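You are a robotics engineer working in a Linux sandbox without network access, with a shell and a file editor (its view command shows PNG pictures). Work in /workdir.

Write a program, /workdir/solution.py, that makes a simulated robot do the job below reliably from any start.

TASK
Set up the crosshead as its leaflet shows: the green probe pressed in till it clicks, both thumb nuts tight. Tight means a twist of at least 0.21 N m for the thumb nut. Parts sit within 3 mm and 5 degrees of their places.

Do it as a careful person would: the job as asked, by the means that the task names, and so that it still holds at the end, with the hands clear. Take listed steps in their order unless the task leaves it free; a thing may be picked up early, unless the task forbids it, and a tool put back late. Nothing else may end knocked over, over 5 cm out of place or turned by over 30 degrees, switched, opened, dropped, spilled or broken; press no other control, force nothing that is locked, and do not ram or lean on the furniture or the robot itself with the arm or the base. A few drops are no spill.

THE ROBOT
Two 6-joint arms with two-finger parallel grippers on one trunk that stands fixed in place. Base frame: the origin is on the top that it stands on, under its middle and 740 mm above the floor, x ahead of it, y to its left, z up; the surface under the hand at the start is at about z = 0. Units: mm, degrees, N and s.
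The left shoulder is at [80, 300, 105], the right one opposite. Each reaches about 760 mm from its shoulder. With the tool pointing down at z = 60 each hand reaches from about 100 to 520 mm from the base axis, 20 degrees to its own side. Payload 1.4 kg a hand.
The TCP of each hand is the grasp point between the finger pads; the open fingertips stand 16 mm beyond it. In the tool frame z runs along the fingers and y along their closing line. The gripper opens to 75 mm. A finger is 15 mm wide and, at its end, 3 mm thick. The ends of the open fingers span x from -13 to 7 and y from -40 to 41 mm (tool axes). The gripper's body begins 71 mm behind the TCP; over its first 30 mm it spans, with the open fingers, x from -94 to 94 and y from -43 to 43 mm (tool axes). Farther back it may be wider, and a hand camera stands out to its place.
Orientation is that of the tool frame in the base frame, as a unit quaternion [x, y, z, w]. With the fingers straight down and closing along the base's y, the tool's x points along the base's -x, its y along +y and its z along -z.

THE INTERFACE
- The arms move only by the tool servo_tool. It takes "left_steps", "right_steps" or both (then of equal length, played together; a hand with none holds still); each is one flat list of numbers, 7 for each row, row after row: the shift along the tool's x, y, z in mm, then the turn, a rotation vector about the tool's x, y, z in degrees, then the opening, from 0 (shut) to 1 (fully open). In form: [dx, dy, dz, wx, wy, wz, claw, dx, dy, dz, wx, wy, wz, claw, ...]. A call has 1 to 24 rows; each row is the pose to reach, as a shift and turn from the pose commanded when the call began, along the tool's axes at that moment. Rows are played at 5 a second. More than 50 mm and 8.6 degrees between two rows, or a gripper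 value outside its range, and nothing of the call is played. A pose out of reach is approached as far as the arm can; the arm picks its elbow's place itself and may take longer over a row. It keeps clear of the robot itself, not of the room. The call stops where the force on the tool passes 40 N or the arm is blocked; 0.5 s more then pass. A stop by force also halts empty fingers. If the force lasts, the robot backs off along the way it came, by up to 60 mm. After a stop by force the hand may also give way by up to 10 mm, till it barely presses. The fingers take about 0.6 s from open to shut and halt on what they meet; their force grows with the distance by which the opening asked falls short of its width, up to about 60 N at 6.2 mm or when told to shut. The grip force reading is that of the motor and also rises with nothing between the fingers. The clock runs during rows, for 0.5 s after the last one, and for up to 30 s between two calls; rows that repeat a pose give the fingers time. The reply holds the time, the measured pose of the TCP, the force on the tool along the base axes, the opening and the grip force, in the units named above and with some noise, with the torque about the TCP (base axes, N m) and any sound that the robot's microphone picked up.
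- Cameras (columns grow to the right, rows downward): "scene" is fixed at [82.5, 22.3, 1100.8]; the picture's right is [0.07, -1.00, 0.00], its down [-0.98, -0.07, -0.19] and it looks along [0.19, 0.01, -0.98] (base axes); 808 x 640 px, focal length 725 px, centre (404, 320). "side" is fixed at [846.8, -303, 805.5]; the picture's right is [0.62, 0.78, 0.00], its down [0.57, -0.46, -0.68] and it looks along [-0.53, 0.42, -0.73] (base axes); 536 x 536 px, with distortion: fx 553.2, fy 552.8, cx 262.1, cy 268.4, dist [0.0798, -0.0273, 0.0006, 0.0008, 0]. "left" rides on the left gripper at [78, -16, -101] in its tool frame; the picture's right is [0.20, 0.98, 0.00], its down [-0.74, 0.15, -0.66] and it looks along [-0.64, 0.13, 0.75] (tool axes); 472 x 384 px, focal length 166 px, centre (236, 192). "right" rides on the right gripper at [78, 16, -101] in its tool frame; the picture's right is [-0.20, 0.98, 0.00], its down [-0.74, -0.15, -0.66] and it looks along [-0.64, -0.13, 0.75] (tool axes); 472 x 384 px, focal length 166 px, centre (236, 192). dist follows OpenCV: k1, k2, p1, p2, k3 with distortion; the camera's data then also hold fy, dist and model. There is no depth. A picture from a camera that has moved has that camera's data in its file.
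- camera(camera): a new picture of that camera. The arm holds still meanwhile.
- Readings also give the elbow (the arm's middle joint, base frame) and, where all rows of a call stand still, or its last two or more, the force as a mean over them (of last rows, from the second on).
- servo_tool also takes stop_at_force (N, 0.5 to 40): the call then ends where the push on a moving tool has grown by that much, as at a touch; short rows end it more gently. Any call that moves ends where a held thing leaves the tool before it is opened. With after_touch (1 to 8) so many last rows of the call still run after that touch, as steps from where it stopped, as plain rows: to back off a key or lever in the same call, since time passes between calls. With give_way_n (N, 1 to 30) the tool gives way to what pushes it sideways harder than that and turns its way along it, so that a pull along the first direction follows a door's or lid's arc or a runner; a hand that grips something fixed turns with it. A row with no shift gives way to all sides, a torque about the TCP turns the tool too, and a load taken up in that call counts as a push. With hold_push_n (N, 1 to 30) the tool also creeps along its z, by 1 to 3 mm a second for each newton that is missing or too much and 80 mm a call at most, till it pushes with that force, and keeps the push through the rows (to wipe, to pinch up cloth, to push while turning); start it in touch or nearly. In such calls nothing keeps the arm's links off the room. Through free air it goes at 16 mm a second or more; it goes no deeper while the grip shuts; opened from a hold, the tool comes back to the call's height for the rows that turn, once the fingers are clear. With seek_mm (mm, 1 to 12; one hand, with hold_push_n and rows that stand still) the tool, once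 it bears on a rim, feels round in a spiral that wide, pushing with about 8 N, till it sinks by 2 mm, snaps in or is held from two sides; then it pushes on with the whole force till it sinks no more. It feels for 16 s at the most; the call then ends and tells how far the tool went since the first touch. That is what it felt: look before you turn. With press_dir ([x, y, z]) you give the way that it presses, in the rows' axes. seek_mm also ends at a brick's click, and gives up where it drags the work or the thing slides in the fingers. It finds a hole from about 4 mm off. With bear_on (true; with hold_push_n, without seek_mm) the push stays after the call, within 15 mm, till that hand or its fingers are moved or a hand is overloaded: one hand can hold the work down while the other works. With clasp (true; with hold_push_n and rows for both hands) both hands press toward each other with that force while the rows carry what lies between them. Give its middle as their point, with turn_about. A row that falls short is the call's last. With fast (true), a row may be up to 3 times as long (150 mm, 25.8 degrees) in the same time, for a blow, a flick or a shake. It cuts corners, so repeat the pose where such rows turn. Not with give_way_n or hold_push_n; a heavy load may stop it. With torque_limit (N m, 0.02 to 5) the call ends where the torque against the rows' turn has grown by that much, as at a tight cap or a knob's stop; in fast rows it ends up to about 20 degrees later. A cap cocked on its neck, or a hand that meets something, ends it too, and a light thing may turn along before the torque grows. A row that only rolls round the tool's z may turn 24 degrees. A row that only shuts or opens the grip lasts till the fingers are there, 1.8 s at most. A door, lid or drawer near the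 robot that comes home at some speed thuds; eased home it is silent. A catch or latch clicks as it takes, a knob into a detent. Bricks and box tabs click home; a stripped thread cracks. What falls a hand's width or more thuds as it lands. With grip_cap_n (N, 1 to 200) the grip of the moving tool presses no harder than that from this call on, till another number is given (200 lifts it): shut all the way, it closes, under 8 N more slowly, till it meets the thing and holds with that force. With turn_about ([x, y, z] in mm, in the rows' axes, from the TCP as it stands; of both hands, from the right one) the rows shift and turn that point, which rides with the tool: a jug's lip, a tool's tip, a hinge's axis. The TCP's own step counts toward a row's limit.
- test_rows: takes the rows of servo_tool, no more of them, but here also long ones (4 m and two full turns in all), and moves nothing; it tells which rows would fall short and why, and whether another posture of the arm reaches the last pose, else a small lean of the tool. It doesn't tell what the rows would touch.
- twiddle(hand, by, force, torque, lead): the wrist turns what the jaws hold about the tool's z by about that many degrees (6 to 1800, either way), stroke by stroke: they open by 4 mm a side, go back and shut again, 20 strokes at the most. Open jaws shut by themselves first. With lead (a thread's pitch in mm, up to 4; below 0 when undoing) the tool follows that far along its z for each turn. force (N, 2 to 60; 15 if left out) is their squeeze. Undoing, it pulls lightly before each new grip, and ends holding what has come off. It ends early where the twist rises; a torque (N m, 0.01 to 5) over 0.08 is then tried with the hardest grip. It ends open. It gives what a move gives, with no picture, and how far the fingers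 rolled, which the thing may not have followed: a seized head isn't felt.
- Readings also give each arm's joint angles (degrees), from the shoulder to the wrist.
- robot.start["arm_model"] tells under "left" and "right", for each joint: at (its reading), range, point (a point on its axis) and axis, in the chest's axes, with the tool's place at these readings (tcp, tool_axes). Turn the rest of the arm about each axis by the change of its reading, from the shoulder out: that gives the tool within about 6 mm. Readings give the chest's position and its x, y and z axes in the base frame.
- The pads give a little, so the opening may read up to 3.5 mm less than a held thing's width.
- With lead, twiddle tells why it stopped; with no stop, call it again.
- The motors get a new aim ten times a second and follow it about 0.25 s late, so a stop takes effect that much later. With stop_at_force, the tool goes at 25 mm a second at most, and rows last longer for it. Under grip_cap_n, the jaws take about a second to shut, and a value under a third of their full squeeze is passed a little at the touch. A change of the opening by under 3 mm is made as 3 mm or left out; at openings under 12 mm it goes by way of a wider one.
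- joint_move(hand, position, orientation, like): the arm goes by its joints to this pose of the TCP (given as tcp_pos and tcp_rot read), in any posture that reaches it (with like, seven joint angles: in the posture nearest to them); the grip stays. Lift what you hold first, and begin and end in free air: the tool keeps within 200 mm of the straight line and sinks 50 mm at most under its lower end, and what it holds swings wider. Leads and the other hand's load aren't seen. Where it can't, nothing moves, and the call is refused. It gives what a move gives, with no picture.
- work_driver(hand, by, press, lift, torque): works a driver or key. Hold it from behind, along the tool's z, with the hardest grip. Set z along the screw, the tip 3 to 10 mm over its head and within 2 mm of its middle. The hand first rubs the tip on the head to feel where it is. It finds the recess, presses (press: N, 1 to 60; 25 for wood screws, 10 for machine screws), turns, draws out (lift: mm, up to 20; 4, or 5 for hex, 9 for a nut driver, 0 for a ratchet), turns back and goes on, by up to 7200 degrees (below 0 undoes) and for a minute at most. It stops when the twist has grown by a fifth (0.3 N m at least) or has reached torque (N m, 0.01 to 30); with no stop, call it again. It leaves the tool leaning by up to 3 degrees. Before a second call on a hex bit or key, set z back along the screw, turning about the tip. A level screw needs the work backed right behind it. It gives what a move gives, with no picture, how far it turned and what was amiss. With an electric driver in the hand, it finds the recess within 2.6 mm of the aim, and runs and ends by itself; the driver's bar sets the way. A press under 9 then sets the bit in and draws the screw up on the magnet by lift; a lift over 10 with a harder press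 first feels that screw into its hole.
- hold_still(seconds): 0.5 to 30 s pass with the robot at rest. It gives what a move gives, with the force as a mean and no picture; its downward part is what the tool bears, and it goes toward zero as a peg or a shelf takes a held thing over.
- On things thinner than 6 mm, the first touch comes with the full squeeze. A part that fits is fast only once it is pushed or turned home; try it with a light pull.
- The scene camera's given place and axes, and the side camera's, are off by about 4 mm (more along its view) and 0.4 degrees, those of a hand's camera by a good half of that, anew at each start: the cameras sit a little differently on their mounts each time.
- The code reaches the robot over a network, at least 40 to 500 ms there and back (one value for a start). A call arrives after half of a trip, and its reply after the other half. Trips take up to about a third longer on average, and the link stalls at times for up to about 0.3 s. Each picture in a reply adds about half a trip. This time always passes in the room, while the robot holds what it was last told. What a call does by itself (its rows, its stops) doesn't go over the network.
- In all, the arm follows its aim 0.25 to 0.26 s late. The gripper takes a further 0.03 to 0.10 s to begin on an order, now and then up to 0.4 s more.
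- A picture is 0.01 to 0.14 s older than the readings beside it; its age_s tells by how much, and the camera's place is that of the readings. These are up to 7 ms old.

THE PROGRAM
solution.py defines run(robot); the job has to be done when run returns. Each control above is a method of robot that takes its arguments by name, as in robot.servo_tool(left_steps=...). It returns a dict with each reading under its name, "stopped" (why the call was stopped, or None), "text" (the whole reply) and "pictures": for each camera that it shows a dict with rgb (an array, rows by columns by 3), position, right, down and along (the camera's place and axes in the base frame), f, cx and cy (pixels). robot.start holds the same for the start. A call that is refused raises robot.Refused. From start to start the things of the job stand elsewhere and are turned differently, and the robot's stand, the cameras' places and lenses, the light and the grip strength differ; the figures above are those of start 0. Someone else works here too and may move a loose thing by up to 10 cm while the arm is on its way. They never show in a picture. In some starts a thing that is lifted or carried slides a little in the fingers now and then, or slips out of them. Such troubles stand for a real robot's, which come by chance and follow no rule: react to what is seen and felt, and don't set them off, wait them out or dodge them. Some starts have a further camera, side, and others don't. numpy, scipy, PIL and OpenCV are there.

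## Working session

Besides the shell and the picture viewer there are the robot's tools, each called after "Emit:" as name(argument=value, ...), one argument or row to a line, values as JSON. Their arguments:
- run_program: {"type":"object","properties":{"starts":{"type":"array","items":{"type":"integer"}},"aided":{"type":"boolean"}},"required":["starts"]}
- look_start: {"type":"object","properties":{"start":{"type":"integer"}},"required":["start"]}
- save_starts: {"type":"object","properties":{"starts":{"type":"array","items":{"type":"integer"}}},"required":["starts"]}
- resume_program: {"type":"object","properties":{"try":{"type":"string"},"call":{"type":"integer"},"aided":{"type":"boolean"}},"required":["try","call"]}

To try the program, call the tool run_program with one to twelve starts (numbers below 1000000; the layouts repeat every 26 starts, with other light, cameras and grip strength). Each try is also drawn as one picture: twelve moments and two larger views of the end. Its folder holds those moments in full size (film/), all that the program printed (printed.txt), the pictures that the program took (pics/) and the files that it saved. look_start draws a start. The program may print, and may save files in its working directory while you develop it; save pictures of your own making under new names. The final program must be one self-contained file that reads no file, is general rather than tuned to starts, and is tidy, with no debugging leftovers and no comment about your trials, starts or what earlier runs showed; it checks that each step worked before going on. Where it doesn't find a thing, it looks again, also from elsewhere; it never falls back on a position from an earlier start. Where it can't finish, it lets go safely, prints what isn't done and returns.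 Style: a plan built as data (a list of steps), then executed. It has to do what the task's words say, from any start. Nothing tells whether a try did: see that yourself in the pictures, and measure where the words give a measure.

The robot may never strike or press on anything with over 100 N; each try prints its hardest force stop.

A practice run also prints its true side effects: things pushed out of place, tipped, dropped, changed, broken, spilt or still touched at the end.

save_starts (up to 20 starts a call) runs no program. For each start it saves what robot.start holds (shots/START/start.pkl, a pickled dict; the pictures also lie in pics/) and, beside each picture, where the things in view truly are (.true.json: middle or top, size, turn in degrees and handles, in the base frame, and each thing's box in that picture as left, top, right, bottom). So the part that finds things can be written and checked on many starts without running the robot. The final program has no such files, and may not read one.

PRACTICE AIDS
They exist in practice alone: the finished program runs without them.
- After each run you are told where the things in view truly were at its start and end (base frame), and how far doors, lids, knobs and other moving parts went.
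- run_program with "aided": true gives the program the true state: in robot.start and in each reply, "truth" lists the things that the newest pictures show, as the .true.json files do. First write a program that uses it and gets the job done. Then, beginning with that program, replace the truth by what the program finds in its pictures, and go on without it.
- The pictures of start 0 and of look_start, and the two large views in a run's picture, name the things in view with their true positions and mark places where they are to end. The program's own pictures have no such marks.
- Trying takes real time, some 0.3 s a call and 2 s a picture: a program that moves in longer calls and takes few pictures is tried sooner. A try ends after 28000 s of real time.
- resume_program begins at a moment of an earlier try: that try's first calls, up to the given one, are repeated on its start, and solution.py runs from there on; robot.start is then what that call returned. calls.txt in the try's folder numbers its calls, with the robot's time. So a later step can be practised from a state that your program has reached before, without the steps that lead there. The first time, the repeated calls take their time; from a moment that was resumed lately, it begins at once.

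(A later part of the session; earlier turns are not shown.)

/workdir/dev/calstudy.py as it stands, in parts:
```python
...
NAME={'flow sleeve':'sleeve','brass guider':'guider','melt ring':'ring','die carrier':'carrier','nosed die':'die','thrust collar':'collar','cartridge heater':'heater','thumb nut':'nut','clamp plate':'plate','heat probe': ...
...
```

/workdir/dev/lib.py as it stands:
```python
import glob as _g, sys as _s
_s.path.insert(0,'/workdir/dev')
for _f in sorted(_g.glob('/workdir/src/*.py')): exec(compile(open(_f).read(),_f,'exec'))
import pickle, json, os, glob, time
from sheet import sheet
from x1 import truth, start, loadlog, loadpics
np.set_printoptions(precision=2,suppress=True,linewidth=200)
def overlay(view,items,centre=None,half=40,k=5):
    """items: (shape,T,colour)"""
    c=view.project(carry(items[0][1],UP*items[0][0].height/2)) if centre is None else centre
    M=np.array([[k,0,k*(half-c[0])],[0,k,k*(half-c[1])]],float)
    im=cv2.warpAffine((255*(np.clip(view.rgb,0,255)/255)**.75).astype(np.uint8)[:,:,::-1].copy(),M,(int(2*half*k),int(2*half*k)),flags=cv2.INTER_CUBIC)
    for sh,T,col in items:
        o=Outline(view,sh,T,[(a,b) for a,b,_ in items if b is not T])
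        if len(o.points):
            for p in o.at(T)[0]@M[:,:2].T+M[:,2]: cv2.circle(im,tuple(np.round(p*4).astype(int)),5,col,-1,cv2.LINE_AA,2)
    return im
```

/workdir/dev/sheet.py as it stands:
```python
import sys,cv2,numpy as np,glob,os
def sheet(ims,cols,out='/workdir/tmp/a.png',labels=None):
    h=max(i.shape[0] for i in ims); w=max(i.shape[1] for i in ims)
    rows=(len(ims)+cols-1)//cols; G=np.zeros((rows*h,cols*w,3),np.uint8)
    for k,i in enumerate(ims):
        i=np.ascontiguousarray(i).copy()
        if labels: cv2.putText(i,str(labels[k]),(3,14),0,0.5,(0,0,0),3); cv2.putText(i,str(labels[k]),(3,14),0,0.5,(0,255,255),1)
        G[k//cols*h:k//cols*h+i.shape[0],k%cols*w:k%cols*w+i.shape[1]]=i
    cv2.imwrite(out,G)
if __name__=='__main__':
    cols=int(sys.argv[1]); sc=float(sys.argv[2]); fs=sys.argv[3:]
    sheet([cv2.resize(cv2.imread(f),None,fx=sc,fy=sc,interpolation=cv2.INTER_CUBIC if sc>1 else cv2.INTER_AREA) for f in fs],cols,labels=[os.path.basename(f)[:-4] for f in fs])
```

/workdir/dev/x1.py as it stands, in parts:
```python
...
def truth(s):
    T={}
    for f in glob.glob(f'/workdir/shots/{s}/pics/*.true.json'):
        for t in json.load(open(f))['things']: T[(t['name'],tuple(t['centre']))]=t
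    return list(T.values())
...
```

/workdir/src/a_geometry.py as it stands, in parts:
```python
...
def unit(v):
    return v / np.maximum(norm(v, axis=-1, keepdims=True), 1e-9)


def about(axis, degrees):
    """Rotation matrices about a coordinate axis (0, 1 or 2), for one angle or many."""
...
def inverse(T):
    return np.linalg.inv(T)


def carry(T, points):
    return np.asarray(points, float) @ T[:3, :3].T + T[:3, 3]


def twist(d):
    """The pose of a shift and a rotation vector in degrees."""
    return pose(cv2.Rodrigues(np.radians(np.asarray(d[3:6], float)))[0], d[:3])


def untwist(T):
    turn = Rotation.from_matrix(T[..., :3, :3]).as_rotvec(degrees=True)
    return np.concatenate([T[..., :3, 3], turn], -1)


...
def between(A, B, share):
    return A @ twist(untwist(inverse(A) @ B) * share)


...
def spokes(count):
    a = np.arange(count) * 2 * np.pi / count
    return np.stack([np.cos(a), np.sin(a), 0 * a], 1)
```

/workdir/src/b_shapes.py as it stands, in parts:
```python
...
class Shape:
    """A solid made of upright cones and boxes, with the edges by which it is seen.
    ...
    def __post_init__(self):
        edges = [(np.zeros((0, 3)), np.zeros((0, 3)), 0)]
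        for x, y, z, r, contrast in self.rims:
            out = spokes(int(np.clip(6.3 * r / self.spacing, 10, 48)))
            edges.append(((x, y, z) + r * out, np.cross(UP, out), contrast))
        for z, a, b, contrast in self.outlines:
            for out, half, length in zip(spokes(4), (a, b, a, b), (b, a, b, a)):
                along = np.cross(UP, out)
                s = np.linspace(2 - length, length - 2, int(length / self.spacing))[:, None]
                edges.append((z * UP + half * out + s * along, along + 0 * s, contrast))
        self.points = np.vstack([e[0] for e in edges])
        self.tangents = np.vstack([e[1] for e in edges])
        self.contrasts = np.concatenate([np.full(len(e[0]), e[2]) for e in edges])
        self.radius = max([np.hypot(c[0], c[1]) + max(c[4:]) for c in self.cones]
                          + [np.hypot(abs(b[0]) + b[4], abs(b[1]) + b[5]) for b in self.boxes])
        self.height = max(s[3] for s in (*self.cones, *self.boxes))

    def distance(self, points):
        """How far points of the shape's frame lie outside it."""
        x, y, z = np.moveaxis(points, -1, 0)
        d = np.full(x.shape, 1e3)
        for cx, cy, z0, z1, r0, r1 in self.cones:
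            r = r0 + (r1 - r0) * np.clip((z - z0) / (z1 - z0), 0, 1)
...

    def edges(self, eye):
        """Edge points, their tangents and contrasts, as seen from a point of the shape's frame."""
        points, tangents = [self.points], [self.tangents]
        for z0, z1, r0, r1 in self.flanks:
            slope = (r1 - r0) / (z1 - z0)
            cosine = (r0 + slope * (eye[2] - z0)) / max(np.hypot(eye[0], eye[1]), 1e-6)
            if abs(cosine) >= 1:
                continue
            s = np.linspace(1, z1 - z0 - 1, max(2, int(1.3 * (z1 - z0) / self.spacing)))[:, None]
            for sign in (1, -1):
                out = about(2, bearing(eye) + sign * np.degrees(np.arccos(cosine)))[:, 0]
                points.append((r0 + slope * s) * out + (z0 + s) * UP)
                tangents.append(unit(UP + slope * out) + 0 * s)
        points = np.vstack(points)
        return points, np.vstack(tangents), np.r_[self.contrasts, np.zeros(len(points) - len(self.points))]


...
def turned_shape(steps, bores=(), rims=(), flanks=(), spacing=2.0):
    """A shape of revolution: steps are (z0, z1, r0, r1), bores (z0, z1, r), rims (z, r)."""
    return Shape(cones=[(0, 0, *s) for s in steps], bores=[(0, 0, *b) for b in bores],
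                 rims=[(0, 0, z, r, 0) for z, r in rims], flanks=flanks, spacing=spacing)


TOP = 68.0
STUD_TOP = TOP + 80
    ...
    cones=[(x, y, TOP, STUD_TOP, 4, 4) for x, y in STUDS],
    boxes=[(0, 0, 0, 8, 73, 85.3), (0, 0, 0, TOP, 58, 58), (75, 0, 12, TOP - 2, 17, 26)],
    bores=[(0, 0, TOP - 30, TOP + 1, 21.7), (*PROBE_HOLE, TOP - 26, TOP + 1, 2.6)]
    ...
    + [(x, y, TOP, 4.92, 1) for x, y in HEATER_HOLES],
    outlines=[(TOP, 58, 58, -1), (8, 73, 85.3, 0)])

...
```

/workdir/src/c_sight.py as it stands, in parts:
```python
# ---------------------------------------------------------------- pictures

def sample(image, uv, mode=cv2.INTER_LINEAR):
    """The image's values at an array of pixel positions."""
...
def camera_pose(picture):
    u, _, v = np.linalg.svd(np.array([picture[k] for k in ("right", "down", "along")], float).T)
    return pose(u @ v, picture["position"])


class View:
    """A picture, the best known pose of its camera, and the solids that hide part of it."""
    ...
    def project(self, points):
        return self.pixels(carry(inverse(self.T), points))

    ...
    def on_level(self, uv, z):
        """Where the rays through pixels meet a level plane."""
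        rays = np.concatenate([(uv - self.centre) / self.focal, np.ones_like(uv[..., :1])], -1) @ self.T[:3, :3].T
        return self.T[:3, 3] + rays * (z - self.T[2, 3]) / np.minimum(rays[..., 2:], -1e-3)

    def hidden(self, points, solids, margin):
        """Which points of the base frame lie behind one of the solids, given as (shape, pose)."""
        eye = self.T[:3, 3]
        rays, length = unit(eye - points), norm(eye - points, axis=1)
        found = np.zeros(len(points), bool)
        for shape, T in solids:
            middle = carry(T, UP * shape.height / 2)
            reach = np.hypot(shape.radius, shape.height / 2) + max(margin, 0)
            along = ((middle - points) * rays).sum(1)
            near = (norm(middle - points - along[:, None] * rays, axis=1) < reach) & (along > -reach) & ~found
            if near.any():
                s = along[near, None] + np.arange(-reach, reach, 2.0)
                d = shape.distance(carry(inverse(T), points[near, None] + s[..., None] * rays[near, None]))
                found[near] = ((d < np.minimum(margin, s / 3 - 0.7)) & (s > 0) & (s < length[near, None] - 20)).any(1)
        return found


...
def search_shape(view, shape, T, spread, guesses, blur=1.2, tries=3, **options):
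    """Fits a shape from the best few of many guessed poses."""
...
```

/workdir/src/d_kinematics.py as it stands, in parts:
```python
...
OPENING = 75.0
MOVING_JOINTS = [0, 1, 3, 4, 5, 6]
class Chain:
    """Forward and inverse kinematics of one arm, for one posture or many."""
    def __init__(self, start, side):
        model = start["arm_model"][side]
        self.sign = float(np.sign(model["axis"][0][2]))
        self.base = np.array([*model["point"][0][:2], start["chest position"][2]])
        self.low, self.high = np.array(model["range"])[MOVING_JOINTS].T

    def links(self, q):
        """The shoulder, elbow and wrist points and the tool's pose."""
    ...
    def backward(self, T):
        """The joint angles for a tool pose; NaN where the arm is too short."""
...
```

```bash
cd /workdir; python - <<'E'
import re
p='src/b_shapes.py'; s=open(p).read()
s=s.replace("TOP = 68.0","TOP = 70.0").replace("boxes=[(0, 0, 0, 8, 73, 85.3)","boxes=[(0, 0, 0, 10, 73, 85.3)").replace("(8, 73, 85.3, 0)","(10, 73, 85.3, 0)")
s=s.replace("""        self.height = max(s[3] for s in (*self.cones, *self.boxes))
""","""        self.height = max(s[3] for s in (*self.cones, *self.boxes))
        self.middle, self.reach = UP * self.height / 2, np.hypot(self.radius, self.height / 2)
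        self.hull = np.vstack(
            [(x, y, z) + r * spokes(8) for x, y, z0, z1, r0, r1 in self.cones for z, r in ((z0, r0), (z1, r1))]
            + [list(itertools.product(x + np.linspace(-a, a, 7), (y - b, y, y + b), (z0, z1)))
               for x, y, z0, z1, a, b in self.boxes])
""")
s+='''
RACK = Shape(boxes=[(0, 0, 0, 44, 20, 106)])
POST = turned_shape([(0, 45, 50, 50), (45, 1000, 30, 30)])
ARM_BASE = turned_shape([(0, 135, 45, 45)])
LEAFLET = Shape(boxes=[(-75, 0, 0, 328, 75, 210)])


@dataclass(eq=False)
class Thing:
    kind: str
    shape: Shape
    T: np.ndarray
    fitted: bool = False

    @property
    def place(self):
        return self.T[:3, 3]


def clearance(spheres, things):
    """For each set of spheres (x, y, z, r) the least gap to the table and the things, 40 at most."""
    centres, radii = spheres[..., :3].reshape(-1, 3), spheres[..., 3].ravel()
    gap = np.minimum(centres[:, 2] - radii, 40)
    for thing in things:
        near = norm(centres - carry(thing.T, thing.shape.middle), axis=1) < thing.shape.reach + radii + 40
        gap[near] = np.minimum(gap[near], thing.shape.distance(carry(inverse(thing.T), centres[near])) - radii[near])
    return gap.reshape(spheres.shape[:-1]).min(-1)
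'''
open(p,'w').write(s)
p='src/c_sight.py'; s=open(p).read()
s=s.replace("""            middle = carry(T, UP * shape.height / 2)
            reach = np.hypot(shape.radius, shape.height / 2) + max(margin, 0)
""","""            middle, reach = carry(T, shape.middle), shape.reach + max(margin, 0)
""")
open(p,'w').write(s)
p='src/d_kinematics.py'; s=open(p).read()
s=s.replace('self.base = np.array([*model["point"][0][:2], start["chest position"][2]])','self.base = np.round([*model["point"][0][:2], start["chest position"][2]])')
s+='''

TIP = 16.0
FINGER = np.array([(-66, -94, 13, 38), (-52, -94, 12, 30), (-40, -62, 11, 22), (-20, -38, 9, 14),
                   (0, -20, 7.5, 7.5), (TIP, -6, 6.5, 3)])  # z, back edge, front edge, thickness
FINGER_EDGES = [((5.6, 2.7, 16), (6.1, 7.4, -12), 12), ((-5.2, 0, 16), (-19.2, 0, 0), 8),
                ((-19.2, 0, 0), (-26.9, 0, -12), 5), ((5.6, 0, 16), (5.6, 2.7, 16), 2), ((5.6, 0, 16), (-5.2, 0, 16), 4)]


class Jaws:
    """The palm and the fingers at some opening, as a shape in the tool's frame."""

    middle, reach = np.array([-35.0, 0.0, -45.0]), 110.0

    def __init__(self, opening):
        self.half = opening / 2

    @staticmethod
    def profile(z):
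        return [np.interp(z, FINGER[:, 0], FINGER[:, k]) for k in (1, 2, 3)]

    def distance(self, points):
        x, y, z = np.moveaxis(points, -1, 0)
        back, front, thickness = self.profile(z)
        out = np.abs(y) - self.half
        across = np.where(z < FINGER[0, 0], np.abs(y) - 45, np.maximum(-out, out - thickness))
        return np.maximum.reduce([0.75 * (back - x), x - front, across, z - TIP, -100 - z])

    def edges(self, eye):
        points, tangents = [], []
        for (a, b, count), side in itertools.product(FINGER_EDGES, (1, -1)):
            a, b = (np.add((a, b), (0, self.half, 0)) * (1, side, 1))
            points.append(a + (np.arange(count)[:, None] + 0.5) / count * (b - a))
            tangents += [unit(b - a)] * count
        return np.vstack(points), np.array(tangents), np.zeros(len(tangents))

    def spheres(self, camera_side):
        """Spheres (x, y, z, r) that hold the whole hand with its camera."""
        found = [(x, y, -86, 25) for x in (-76, -42, -8) for y in (-27, 0, 27)]
        found += [(-44, 0, -120, 38), (-44, 0, -160, 42), (74, 16 * camera_side, -105, 28)]
        found += [(x, 0.2 * x * camera_side, -114, 12) for x in (12, 30, 48)]
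        for z in (14.5, 11, 6, 0, -7, -15, -25, -37, -51):
            back, front, thickness = self.profile(z)
            r = thickness / 2
            found += [(x, side * (self.half + r), z, r + (14.5 - z) / 20)
                      for x in np.linspace(back + r, front - r, 5) for side in (1, -1)]
        return np.array(found, float)


def tool_turn(tilt, heading):
    """The tool's axes with a level closing line, the fingers leaning by `tilt` toward `heading`."""
    return about(2, heading) @ about(1, 180 - np.asarray(tilt, float))
'''
open(p,'w').write(s)
E
cat > src/e_arm.py <<'E'
# ---------------------------------------------------------------- moving an arm

FRICTION_LAG = 0.2  # degrees by which a joint trails its command
MODEL_SPREAD = np.array([2.0] * 6 + [8, 8, 4, 0.7, 0.7, 1] + [0.25] * 3)


class Trouble(Exception):
    """A step did not go as planned."""


@dataclass
class Sighting:
    """A thing's pose in the hand camera's frame, kept for calibrating the arm."""

    q: np.ndarray
    landmark: Thing
    seen: np.ndarray
    weight: np.ndarray


class Arm:
    """One arm. Postures are the motors' angles; poses are where the tool truly is."""

    def __init__(self, robot, side):
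        self.robot, self.side, self.chain = robot, side, Chain(robot.start, side)
        self.offsets, self.stand, self.sightings = np.zeros(6), np.eye(4), []
        self.bias, self.strain = np.zeros(6), np.zeros(6)
        self.opening, self.held, self.grip = OPENING, None, None
        self.read(robot.start)
        self.aim = self.q
        self.mount = self.given_mount = inverse(self.pose) @ camera_pose(robot.start["pictures"][side])

    def read(self, reply):
        self.reply = reply
        given = pose(Rotation.from_quat(reply[f"{self.side}_tcp_rot"]).as_matrix(), reply[f"{self.side}_tcp_pos"])
        q = np.array(reply[f"{self.side}_joint angles"])[MOVING_JOINTS]
        back = inverse(self.chain.forward(q))
        J = untwist(back @ self.chain.forward(q + 0.01 * np.eye(6))).T / 0.01
        self.q = q + np.linalg.solve(J.T @ J + np.eye(6), J.T @ untwist(back @ given))
        self.width = reply[f"{self.side}_width"]
        self.force = np.array(reply.get(f"{self.side}_mean force", reply[f"{self.side}_contact_force"]))

    @property
    def pose(self):
        return self.forward(self.q)

    def forward(self, q):
        return self.stand @ self.chain.forward(q + self.offsets)

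    def posture(self, T):
        return self.chain.backward(inverse(self.stand) @ T) - self.offsets

    def spheres(self, q, opening, load=None):
        """Spheres round the forearm, the hand and points that it carries, for many postures."""
        _, elbow, wrist, T = self.chain.links(q + self.offsets)
        local = Jaws(opening).spheres(self.chain.sign)
        if load is not None:
            local = np.vstack([local, np.c_[load, np.zeros(len(load))]])
        hand = local[:, :3] @ np.swapaxes(T[..., :3, :3], -1, -2) + T[..., None, :3, 3]
        fore = elbow[..., None, :] + np.linspace(0, 1, 5)[:, None] * (wrist - elbow)[..., None, :]
        centres = carry(self.stand, np.concatenate([hand, fore], -2))
        radii = np.broadcast_to(np.r_[local[:, 3], [48] * 5][:, None], centres.shape[:-1] + (1,))
        return np.concatenate([centres, radii], -1)

    def play(self, aims, **options):
        """Commands the motors through postures; returns why the robot stopped, if it did."""
        if np.isnan(aims).any():
            raise Trouble(f"the {self.side} arm does not reach there")
        for first in range(0, len(aims), 24):
            chunk = np.array(aims[first:first + 24])
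            rows = untwist(inverse(self.chain.forward(self.aim)) @ self.chain.forward(chunk))
            rows = np.c_[rows, np.full(len(rows), self.opening / OPENING)]
            self.read(self.robot.servo_tool(**{f"{self.side}_steps": rows.ravel().tolist()}, **options))
            self.aim = chunk[-1]
            if self.reply["stopped"]:
                self.slacken()
                return self.reply["stopped"]
        return None

    def slacken(self):
        """Takes the command to lie where the arm stands, as it does after a stop."""
        self.aim, self.strain = self.q + self.bias, np.zeros(6)

    def follow(self, postures, free=True, **options):
        """Runs through postures, leading each joint by what friction and load hold it back."""
        start = last = self.q
        before, aims = self.strain, []
        for q in postures:
            moves = np.abs(q - last) > 0.04
            self.strain = np.where(moves, FRICTION_LAG * np.sign(q - last), self.strain)
            last = np.where(moves, q, last)
            aims.append(q + self.bias + self.strain)
        stop = self.play(aims, **options)
        if free and not stop:
            lead = self.aim - self.q - self.bias
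            stuck = (np.abs(self.q - start) < 0.06) & (np.abs(lead) < FRICTION_LAG)
            self.strain = np.where(stuck, lead, self.strain)
            self.bias = self.bias + lead - self.strain
        return stop

    def sweep(self, waypoints):
        """Moves smoothly through postures in free air."""
        corners = np.array([self.q, *waypoints])
        fine = np.vstack([np.linspace(a, b, 40, endpoint=False) for a, b in zip(corners, corners[1:])] + [corners[-1]])
        poses = self.chain.forward(fine)
        steps = untwist(inverse(poses[:-1]) @ poses[1:])
        rows = np.r_[0, np.cumsum(np.maximum(norm(steps[:, :3], axis=1) / 36, norm(steps[:, 3:], axis=1) / 7.5))]
        speeds = np.minimum(1, np.minimum(np.arange(1, 999) / 2, 1))[:int(rows[-1]) + 3]
        speeds = np.minimum(speeds, np.arange(len(speeds), 0, -1) / 3)
        marks = np.cumsum(speeds) / speeds.sum() * rows[-1]
        stop = self.follow(np.array([np.interp(marks, rows, joint) for joint in fine.T]).T)
        if stop or np.abs(self.q - corners[-1]).max() > 4:
            raise Trouble(f"the {self.side} arm fell short: {stop}")

    def line(self, T, step=10.0, rest=0, **options):
        """Moves the tool straight to a pose, by `step` mm a row."""
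        start = self.pose
        d = untwist(inverse(start) @ T)
        count = int(max(norm(d[:3]) / step, norm(d[3:]) / 5)) + 1
        poses = np.array([between(start, T, min(k / count, 1)) for k in range(1, count + 1 + rest)])
        return self.follow(self.posture(poses), **options)

    def settle(self, T, point=(0, 0, TIP), tolerance=0.4):
        """Repeats a move until a point of the tool lies where the pose puts it."""
        for _ in range(5):
            if norm((carry(self.pose, point) - carry(T, point)) * (1, 1, 0.6)) < tolerance:
                break
            if self.line(T):
                raise Trouble(f"the {self.side} hand met something")

    def set_opening(self, opening, **options):
        self.opening = float(np.clip(opening, 0, OPENING))
        self.play([self.aim], **options)

    def look(self):
        picture = self.robot.camera(camera=self.side)["pictures"][self.side]
        return View(picture, self.pose @ self.mount, [(Jaws(self.width), self.pose)])

    def find_mount(self, view):
        """Places the camera on the hand by where the fingertips show in its picture."""
        view.T, hiders, view.hiders = self.given_mount, view.hiders, []
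        guesses = pose(p=np.array(list(itertools.product(range(-7, 8), range(-6, 7), (-4, 0, 4))), float))
        fit = search_shape(view, Fingertips(self.width), np.eye(4), np.array([3, 3, 3, 0, 0, 0]), guesses)
        if fit.agreement > 0.85:
            self.mount = self.given_mount = inverse(fit.T) @ self.given_mount
        view.T, view.hiders = self.pose @ self.mount, hiders
        return fit.agreement > 0.85

    def calibrate(self, view, landmark, fit):
        """Fits the joints' offsets and the arm's stand to all that its camera has seen."""
        eye = carry(inverse(fit.T), view.T[:3, 3])
        doubt = np.linalg.inv(fit.information + 1e-3 * np.eye(6))
        doubt += np.diag([0.3] * 3 + [0.2 if landmark.kind == "block" else 30] * 3) ** 2
        doubt[:3, :3] += np.outer(eye, eye) * (0.2 / landmark.shape.radius) ** 2
        weight = np.linalg.cholesky(np.linalg.inv(doubt)).T
        self.sightings.append(Sighting(self.q, landmark, inverse(view.T) @ fit.T, weight))

        marks = list(dict.fromkeys(s.landmark for s in self.sightings))
        index = [marks.index(s.landmark) for s in self.sightings]
        q, seen, weights = (np.array([getattr(s, k) for s in self.sightings]) for k in ("q", "seen", "weight"))
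        places = np.array([s.landmark.T for s in self.sightings])
        play = np.array([(0.01,) * 3 if m.kind == "block" else (8, 8, 0.5) for m in marks])
        foot = pose(p=self.chain.base)

        def model(x):
            x = x[:15] * MODEL_SPREAD
            return x[:6], foot @ twist(x[6:12]) @ inverse(foot), twist([0, 0, 0, *x[12:]]) @ self.given_mount

        def errors(x):
            offsets, stand, mount = model(x)
            observed = stand @ self.chain.forward(q + offsets) @ mount @ seen
            misses = untwist(inverse(observed) @ pose(p=(x[15:].reshape(-1, 3) * play)[index]) @ places)
            misses = (weights @ misses[..., None])[..., 0]
            return np.r_[(misses / (1 + (misses ** 2).sum(1, keepdims=True) / 25) ** 0.25).ravel(), x]

        x = least_squares(errors, np.zeros(15 + play.size), method="lm", xtol=1e-4).x
        self.offsets, self.stand, self.mount = model(x)
        view.T, view.hiders = self.pose @ self.mount, [(Jaws(self.width), self.pose)]
E
python - <<'E'
p='/workdir/src/d_kinematics.py'; s=open(p).read()
a=s.index("    def edges(self, eye):"); b=s.index("    def spheres(self, camera_side)")
ed=s[a:b]; s=s[:a]+s[b:]
s=s.replace('''def tool_turn''','''class Fingertips(Jaws):
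    """The fingers' outline near their ends, as the hand's camera sees it."""

    def distance(self, points):
        return np.full(points.shape[:-1], 1e3)

'''+ed+'''
def tool_turn''')
open(p,'w').write(s)
E
cd dev; python -c "
from lib import *
for s in range(0,26,5): print([ (t['name'],t['centre'],t['size'],t['yaw'],t['tilt']) for t in truth(s) if t['name'] in('crosshead leaflet','heat probe','clipboard','die polish tin')])
print(set(t['name'] for s in range(26) for t in truth(s)))
"
```

```text
[('heat probe', [470.0, -5.0, 45.0], [14.0, 14.0, 46.0], -90.0, 0), ('die polish tin', [680.0, -405.0, 18.0], [59.0, 59.0, 35.0], -42.0, 0)]
[('heat probe', [329.0, 18.0, 45.0], [14.0, 14.0, 46.0], -135.0, 0)]
[('heat probe', [548.0, -166.0, 45.0], [14.0, 14.0, 46.0], -45.0, 0)]
[('heat probe', [470.0, -5.0, 45.0], [14.0, 14.0, 46.0], -90.0, 0), ('crosshead leaflet', [685.0, 141.0, 133.0], [420.0, 193.0, 265.0], -91.0, 0)]
[('heat probe', [548.0, -166.0, 45.0], [14.0, 14.0, 46.0], -45.0, 0)]
[('heat probe', [470.0, 95.0, 45.0], [14.0, 14.0, 46.0], -90.0, 0), ('crosshead leaflet', [687.0, 302.0, 133.0], [420.0, 193.0, 265.0], -90.0, 0)]
{'thumb nut', 'heat probe', 'melt ring', 'clamp plate', 'nosed die', 'die carrier', 'cartridge heater', 'brass guider', 'copper paste tin', 'die polish tin', 'tooling clipboard', 'crosshead leaflet', 'flow sleeve', 'thrust collar'}
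```

```bash
cd /workdir/dev; python sheet.py 3 0.8 $(for s in 1 4 6 13 14 18; do echo ../shots/$s/pics/*scene.png; done)
```

```text
(no output)
```

View /workdir/tmp/a.png

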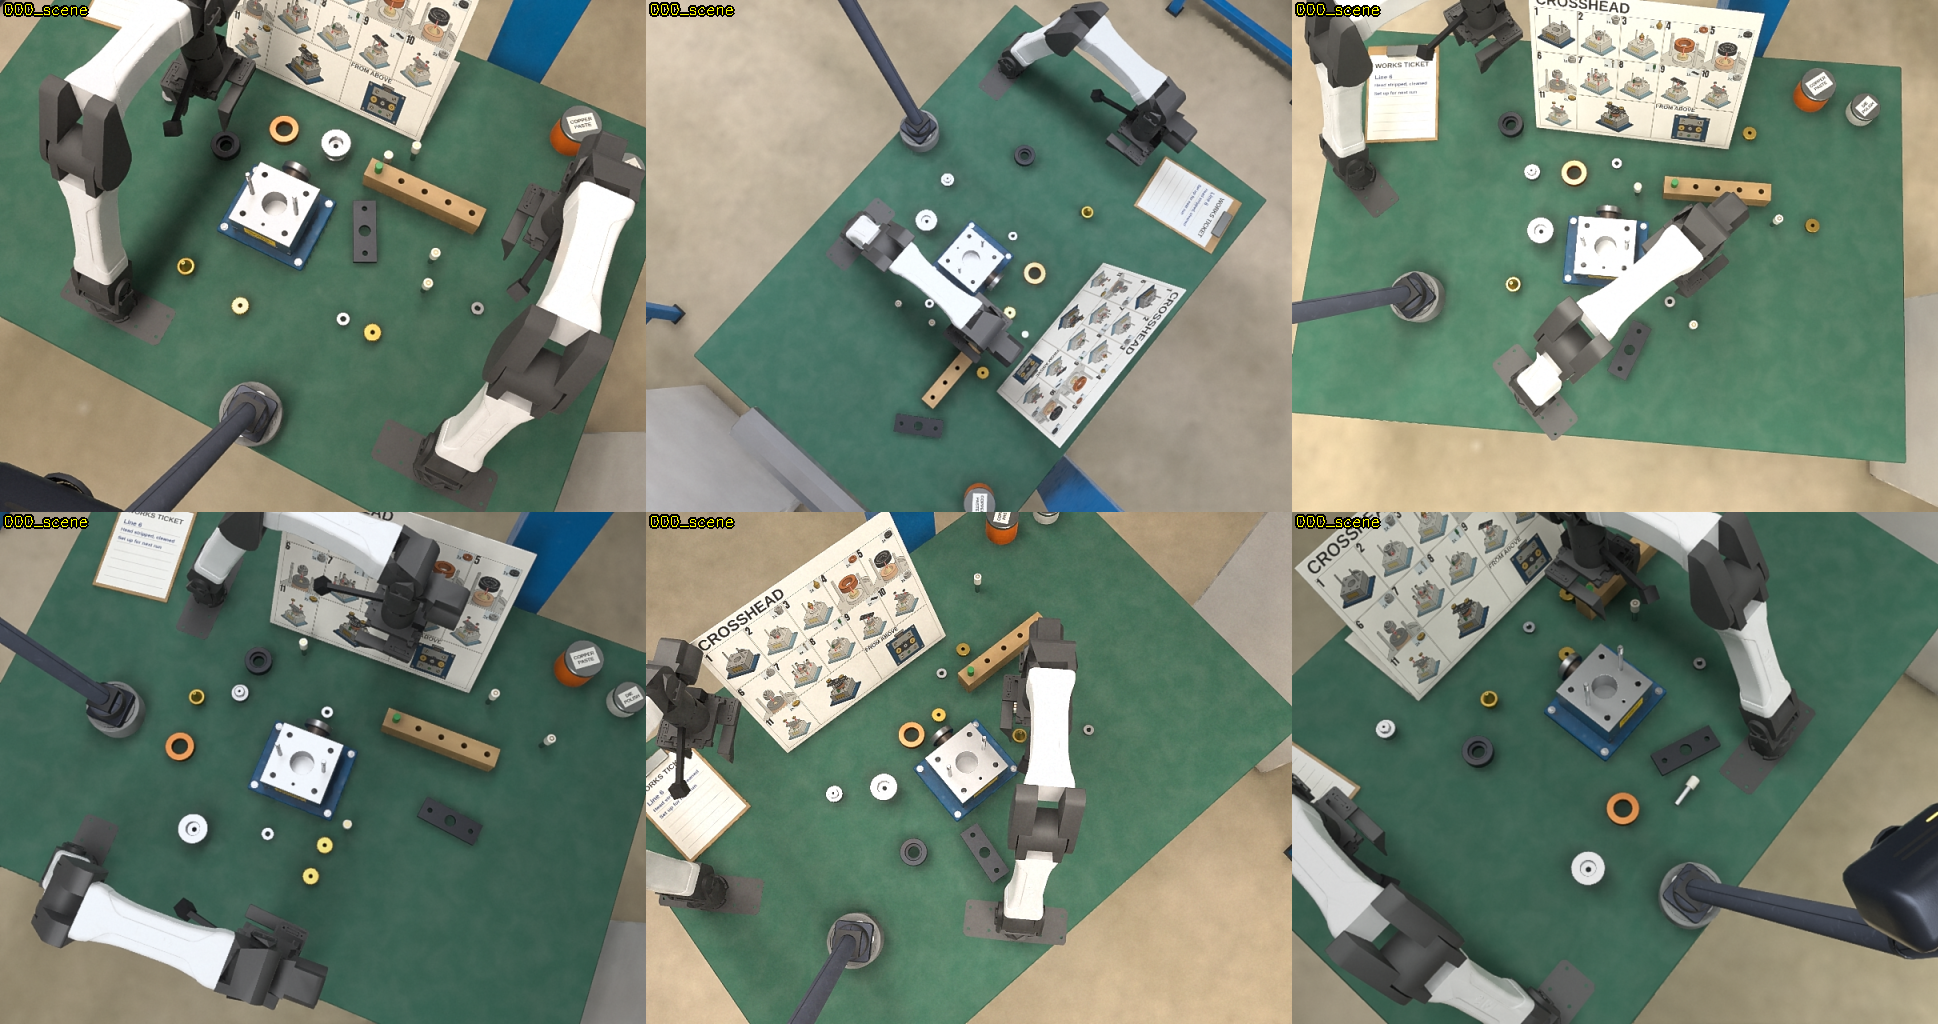

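```bash
cd /workdir/dev; cat > t4.py <<'E'
from lib import *
from calstudy import NAME
Z={'sleeve':(40,15,24),'ring':(16,18,24),'carrier':(22,19,24),'guider':(20,12,14),'nut':(14,7,12),'die':(17,10,14),'collar':(9,6.5,9),'heater':(58,1,6),'probe':(68,0,4),'plate':(10,13,18)}
tiles={k:[] for k in Z}; xs=[]
for s in range(26):
    S=start(s); P=S['pictures']['scene']; v=View(P,camera_pose(P)); rgb=v.rgb; r,g,b=np.moveaxis(rgb,-1,0)
    m=(g>1.25*r)&(g>1.05*b); tc=np.median(rgb[m],0); 
    tr=json.load(open(glob.glob(f'../shots/{s}/pics/*scene.true.json')[0]))['things']
    xs.append(min(t['centre'][0] for t in truth(s) if t['name'] in NAME))
    print(s,tc.round(),(tc/tc[1]).round(2),'f',round(P['f']),np.round(P['position']),'minx',xs[-1])
    seen=set()
    for t in tr:
        k=NAME.get(t['name'])
        if k and k not in seen:
            seen.add(k); c=np.array([(t['box'][0]+t['box'][2])/2,(t['box'][1]+t['box'][3])/2]); p=v.on_level(c,t['centre'][2]); gg=np.arange(-34,34.)
            G=np.stack(np.meshgrid(gg,gg,indexing='ij'),-1); X=np.concatenate([p[:2]-G,np.full((68,68,1),Z[k][0])],-1)
            tiles[k].append(np.clip(sample(rgb,v.project(X),cv2.INTER_CUBIC)/tc*[55,100,80],0,255).astype(np.uint8)[:,:,::-1])
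ims=[]
for k in Z: ims+= (tiles[k]+[np.zeros((68,68,3),np.uint8)]*26)[:24]
sheet(ims,24)
E
OMP_NUM_THREADS=1 python t4.py
```

```text
0 [62. 98. 86.] [0.63 1.   0.87] f 725 [  82.   22. 1101.] minx 146.0Traceback (most recent call last):
  File "/workdir/dev/t4.py", line 15, in <module>
    seen.add(k); c=np.array([(t['box'][0]+t['box'][2])/2,(t['box'][1]+t['box'][3])/2]); p=v.on_level(c,t['centre'][2]); gg=np.arange(-34,34.)
                              ~^^^^^^^
KeyError: 'box'
```

View /workdir/tmp/a.png

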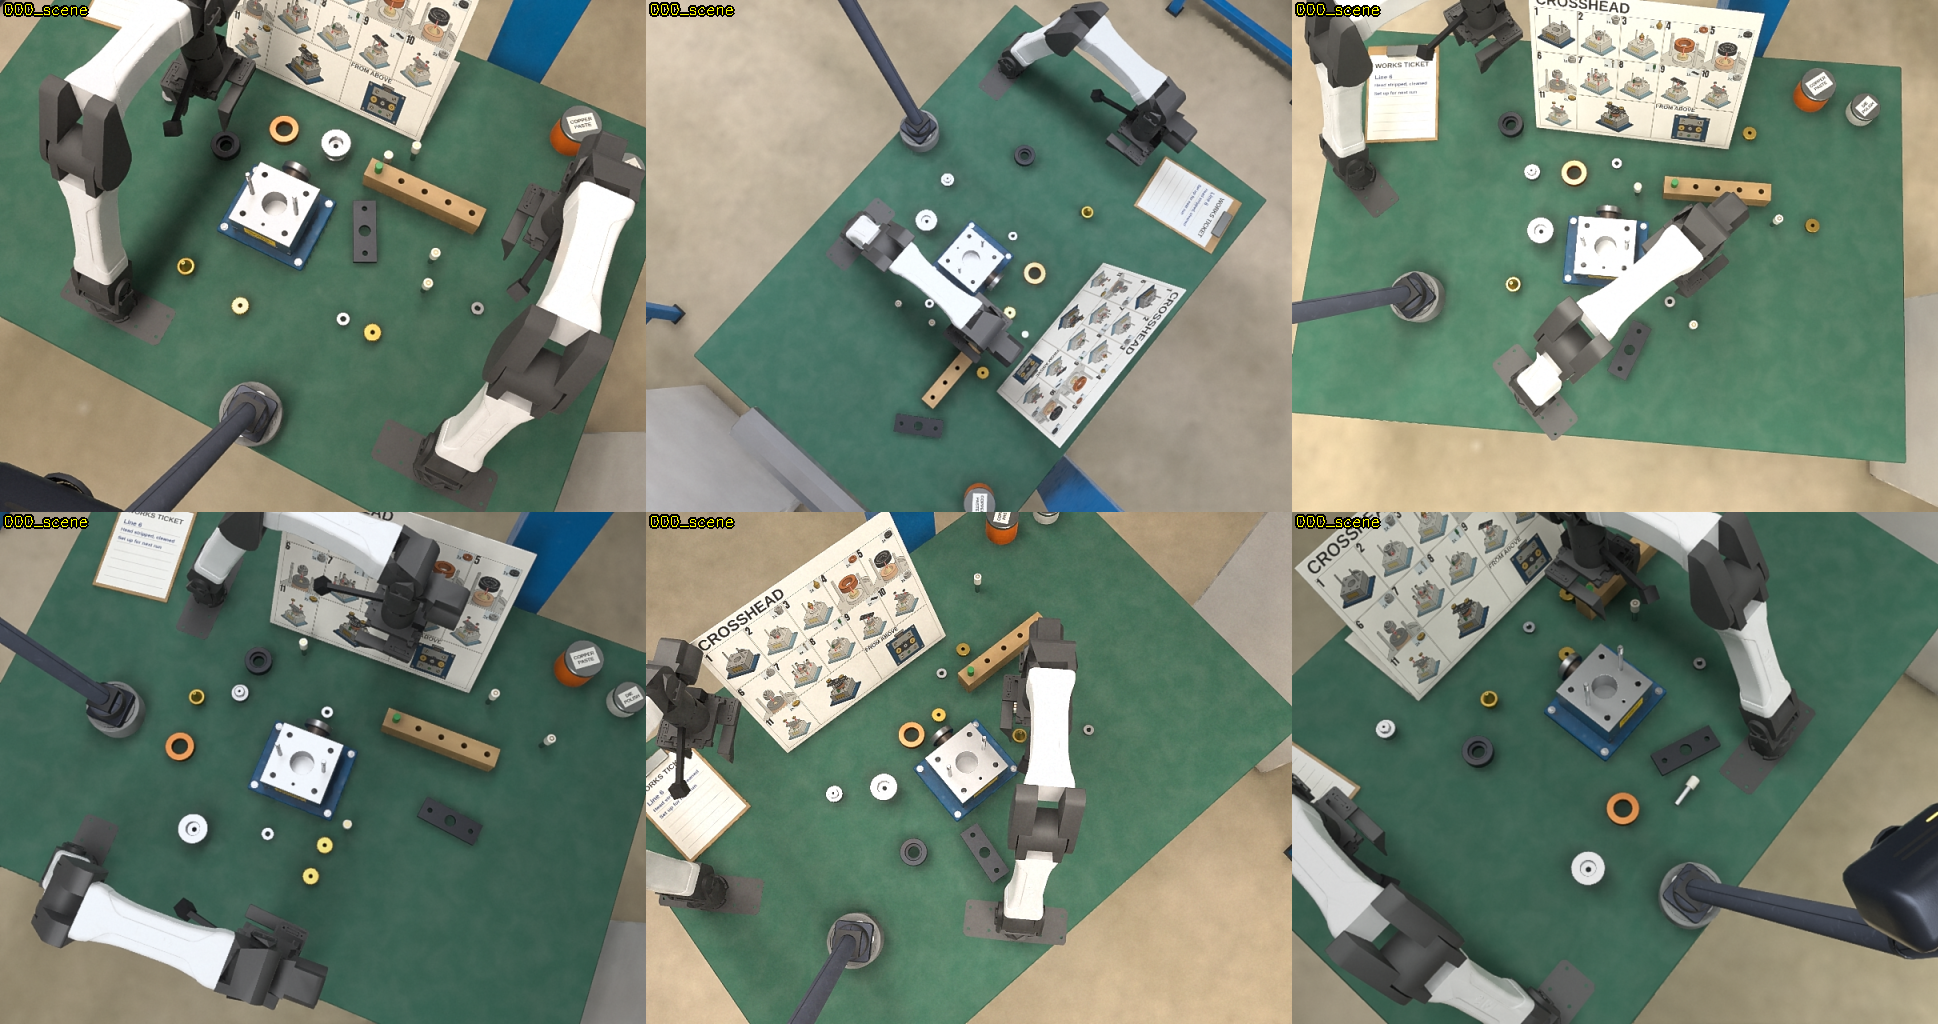

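```bash
cd /workdir/dev; sed -i "s/if k and k not in seen:/if k and k not in seen and 'box' in t:/" t4.py; OMP_NUM_THREADS=1 python t4.py
```

```text
0 [62. 98. 86.] [0.63 1.   0.87] f 725 [  82.   22. 1101.] minx 146.0
1 [ 73. 108.  87.] [0.68 1.   0.81] f 771 [  19. -114. 1052.] minx 151.0
2 [ 69. 107.  87.] [0.65 1.   0.81] f 662 [  57.  -77. 1167.] minx 88.0
3 [65. 97. 81.] [0.67 1.   0.83] f 714 [  44.  -17. 1106.] minx 125.0
4 [ 74. 115. 101.] [0.64 1.   0.88] f 780 [ 480. -359. 1559.] minx 139.0
5 [58. 88. 71.] [0.67 1.   0.81] f 879 [ 156.  289. 1512.] minx 149.0
6 [ 86. 128. 103.] [0.67 1.   0.8 ] f 698 [ 232. -357. 1162.] minx 164.0
7 [59. 91. 78.] [0.65 1.   0.86] f 879 [ 143.  500. 1427.] minx 81.0
8 [ 72. 112.  95.] [0.64 1.   0.85] f 879 [ -43.  386. 1444.] minx 166.0
9 [61. 99. 89.] [0.62 1.   0.9 ] f 650 [  88. -204. 1054.] minx 135.0
10 [ 64. 101.  84.] [0.64 1.   0.84] f 860 [  96. -367. 1094.] minx 178.0
11 [ 69. 111.  94.] [0.62 1.   0.85] f 879 [ 781. -123. 1443.] minx 144.0
12 [ 74. 109.  90.] [0.68 1.   0.83] f 687 [  84.    0. 1127.] minx 154.0
13 [59. 93. 79.] [0.63 1.   0.86] f 758 [ 499. -176. 1140.] minx 132.0
14 [ 80. 117.  94.] [0.68 1.   0.8 ] f 697 [  93. -203. 1127.] minx 175.0
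15 [ 84. 127. 102.] [0.66 1.   0.81] f 745 [  -5. -171. 1106.] minx 99.0
16 [63. 96. 78.] [0.66 1.   0.82] f 675 [ 104. -103. 1080.] minx 100.0
17 [ 64. 104.  90.] [0.62 1.   0.87] f 879 [ -75.   96. 1444.] minx 173.0
18 [60. 96. 80.] [0.63 1.   0.83] f 852 [ -10.  179. 1125.] minx 114.0
19 [61. 90. 72.] [0.68 1.   0.8 ] f 671 [  86.  189. 1174.] minx 184.0
20 [ 74. 107.  85.] [0.69 1.   0.8 ] f 879 [ 502.  292. 1418.] minx 84.0
21 [65. 96. 79.] [0.67 1.   0.82] f 766 [  18. -292. 1122.] minx 145.0
22 [ 69. 105.  87.] [0.66 1.   0.83] f 736 [ 105.   85. 1093.] minx 184.0
23 [ 69. 111.  98.] [0.62 1.   0.89] f 706 [  72.  345. 1035.] minx 196.0
24 [ 77. 115.  89.] [0.68 1.   0.78] f 879 [-223.  145. 1437.] minx 156.0
25 [62. 94. 80.] [0.66 1.   0.85] f 879 [ -10.  361. 1449.] minx 204.0
```

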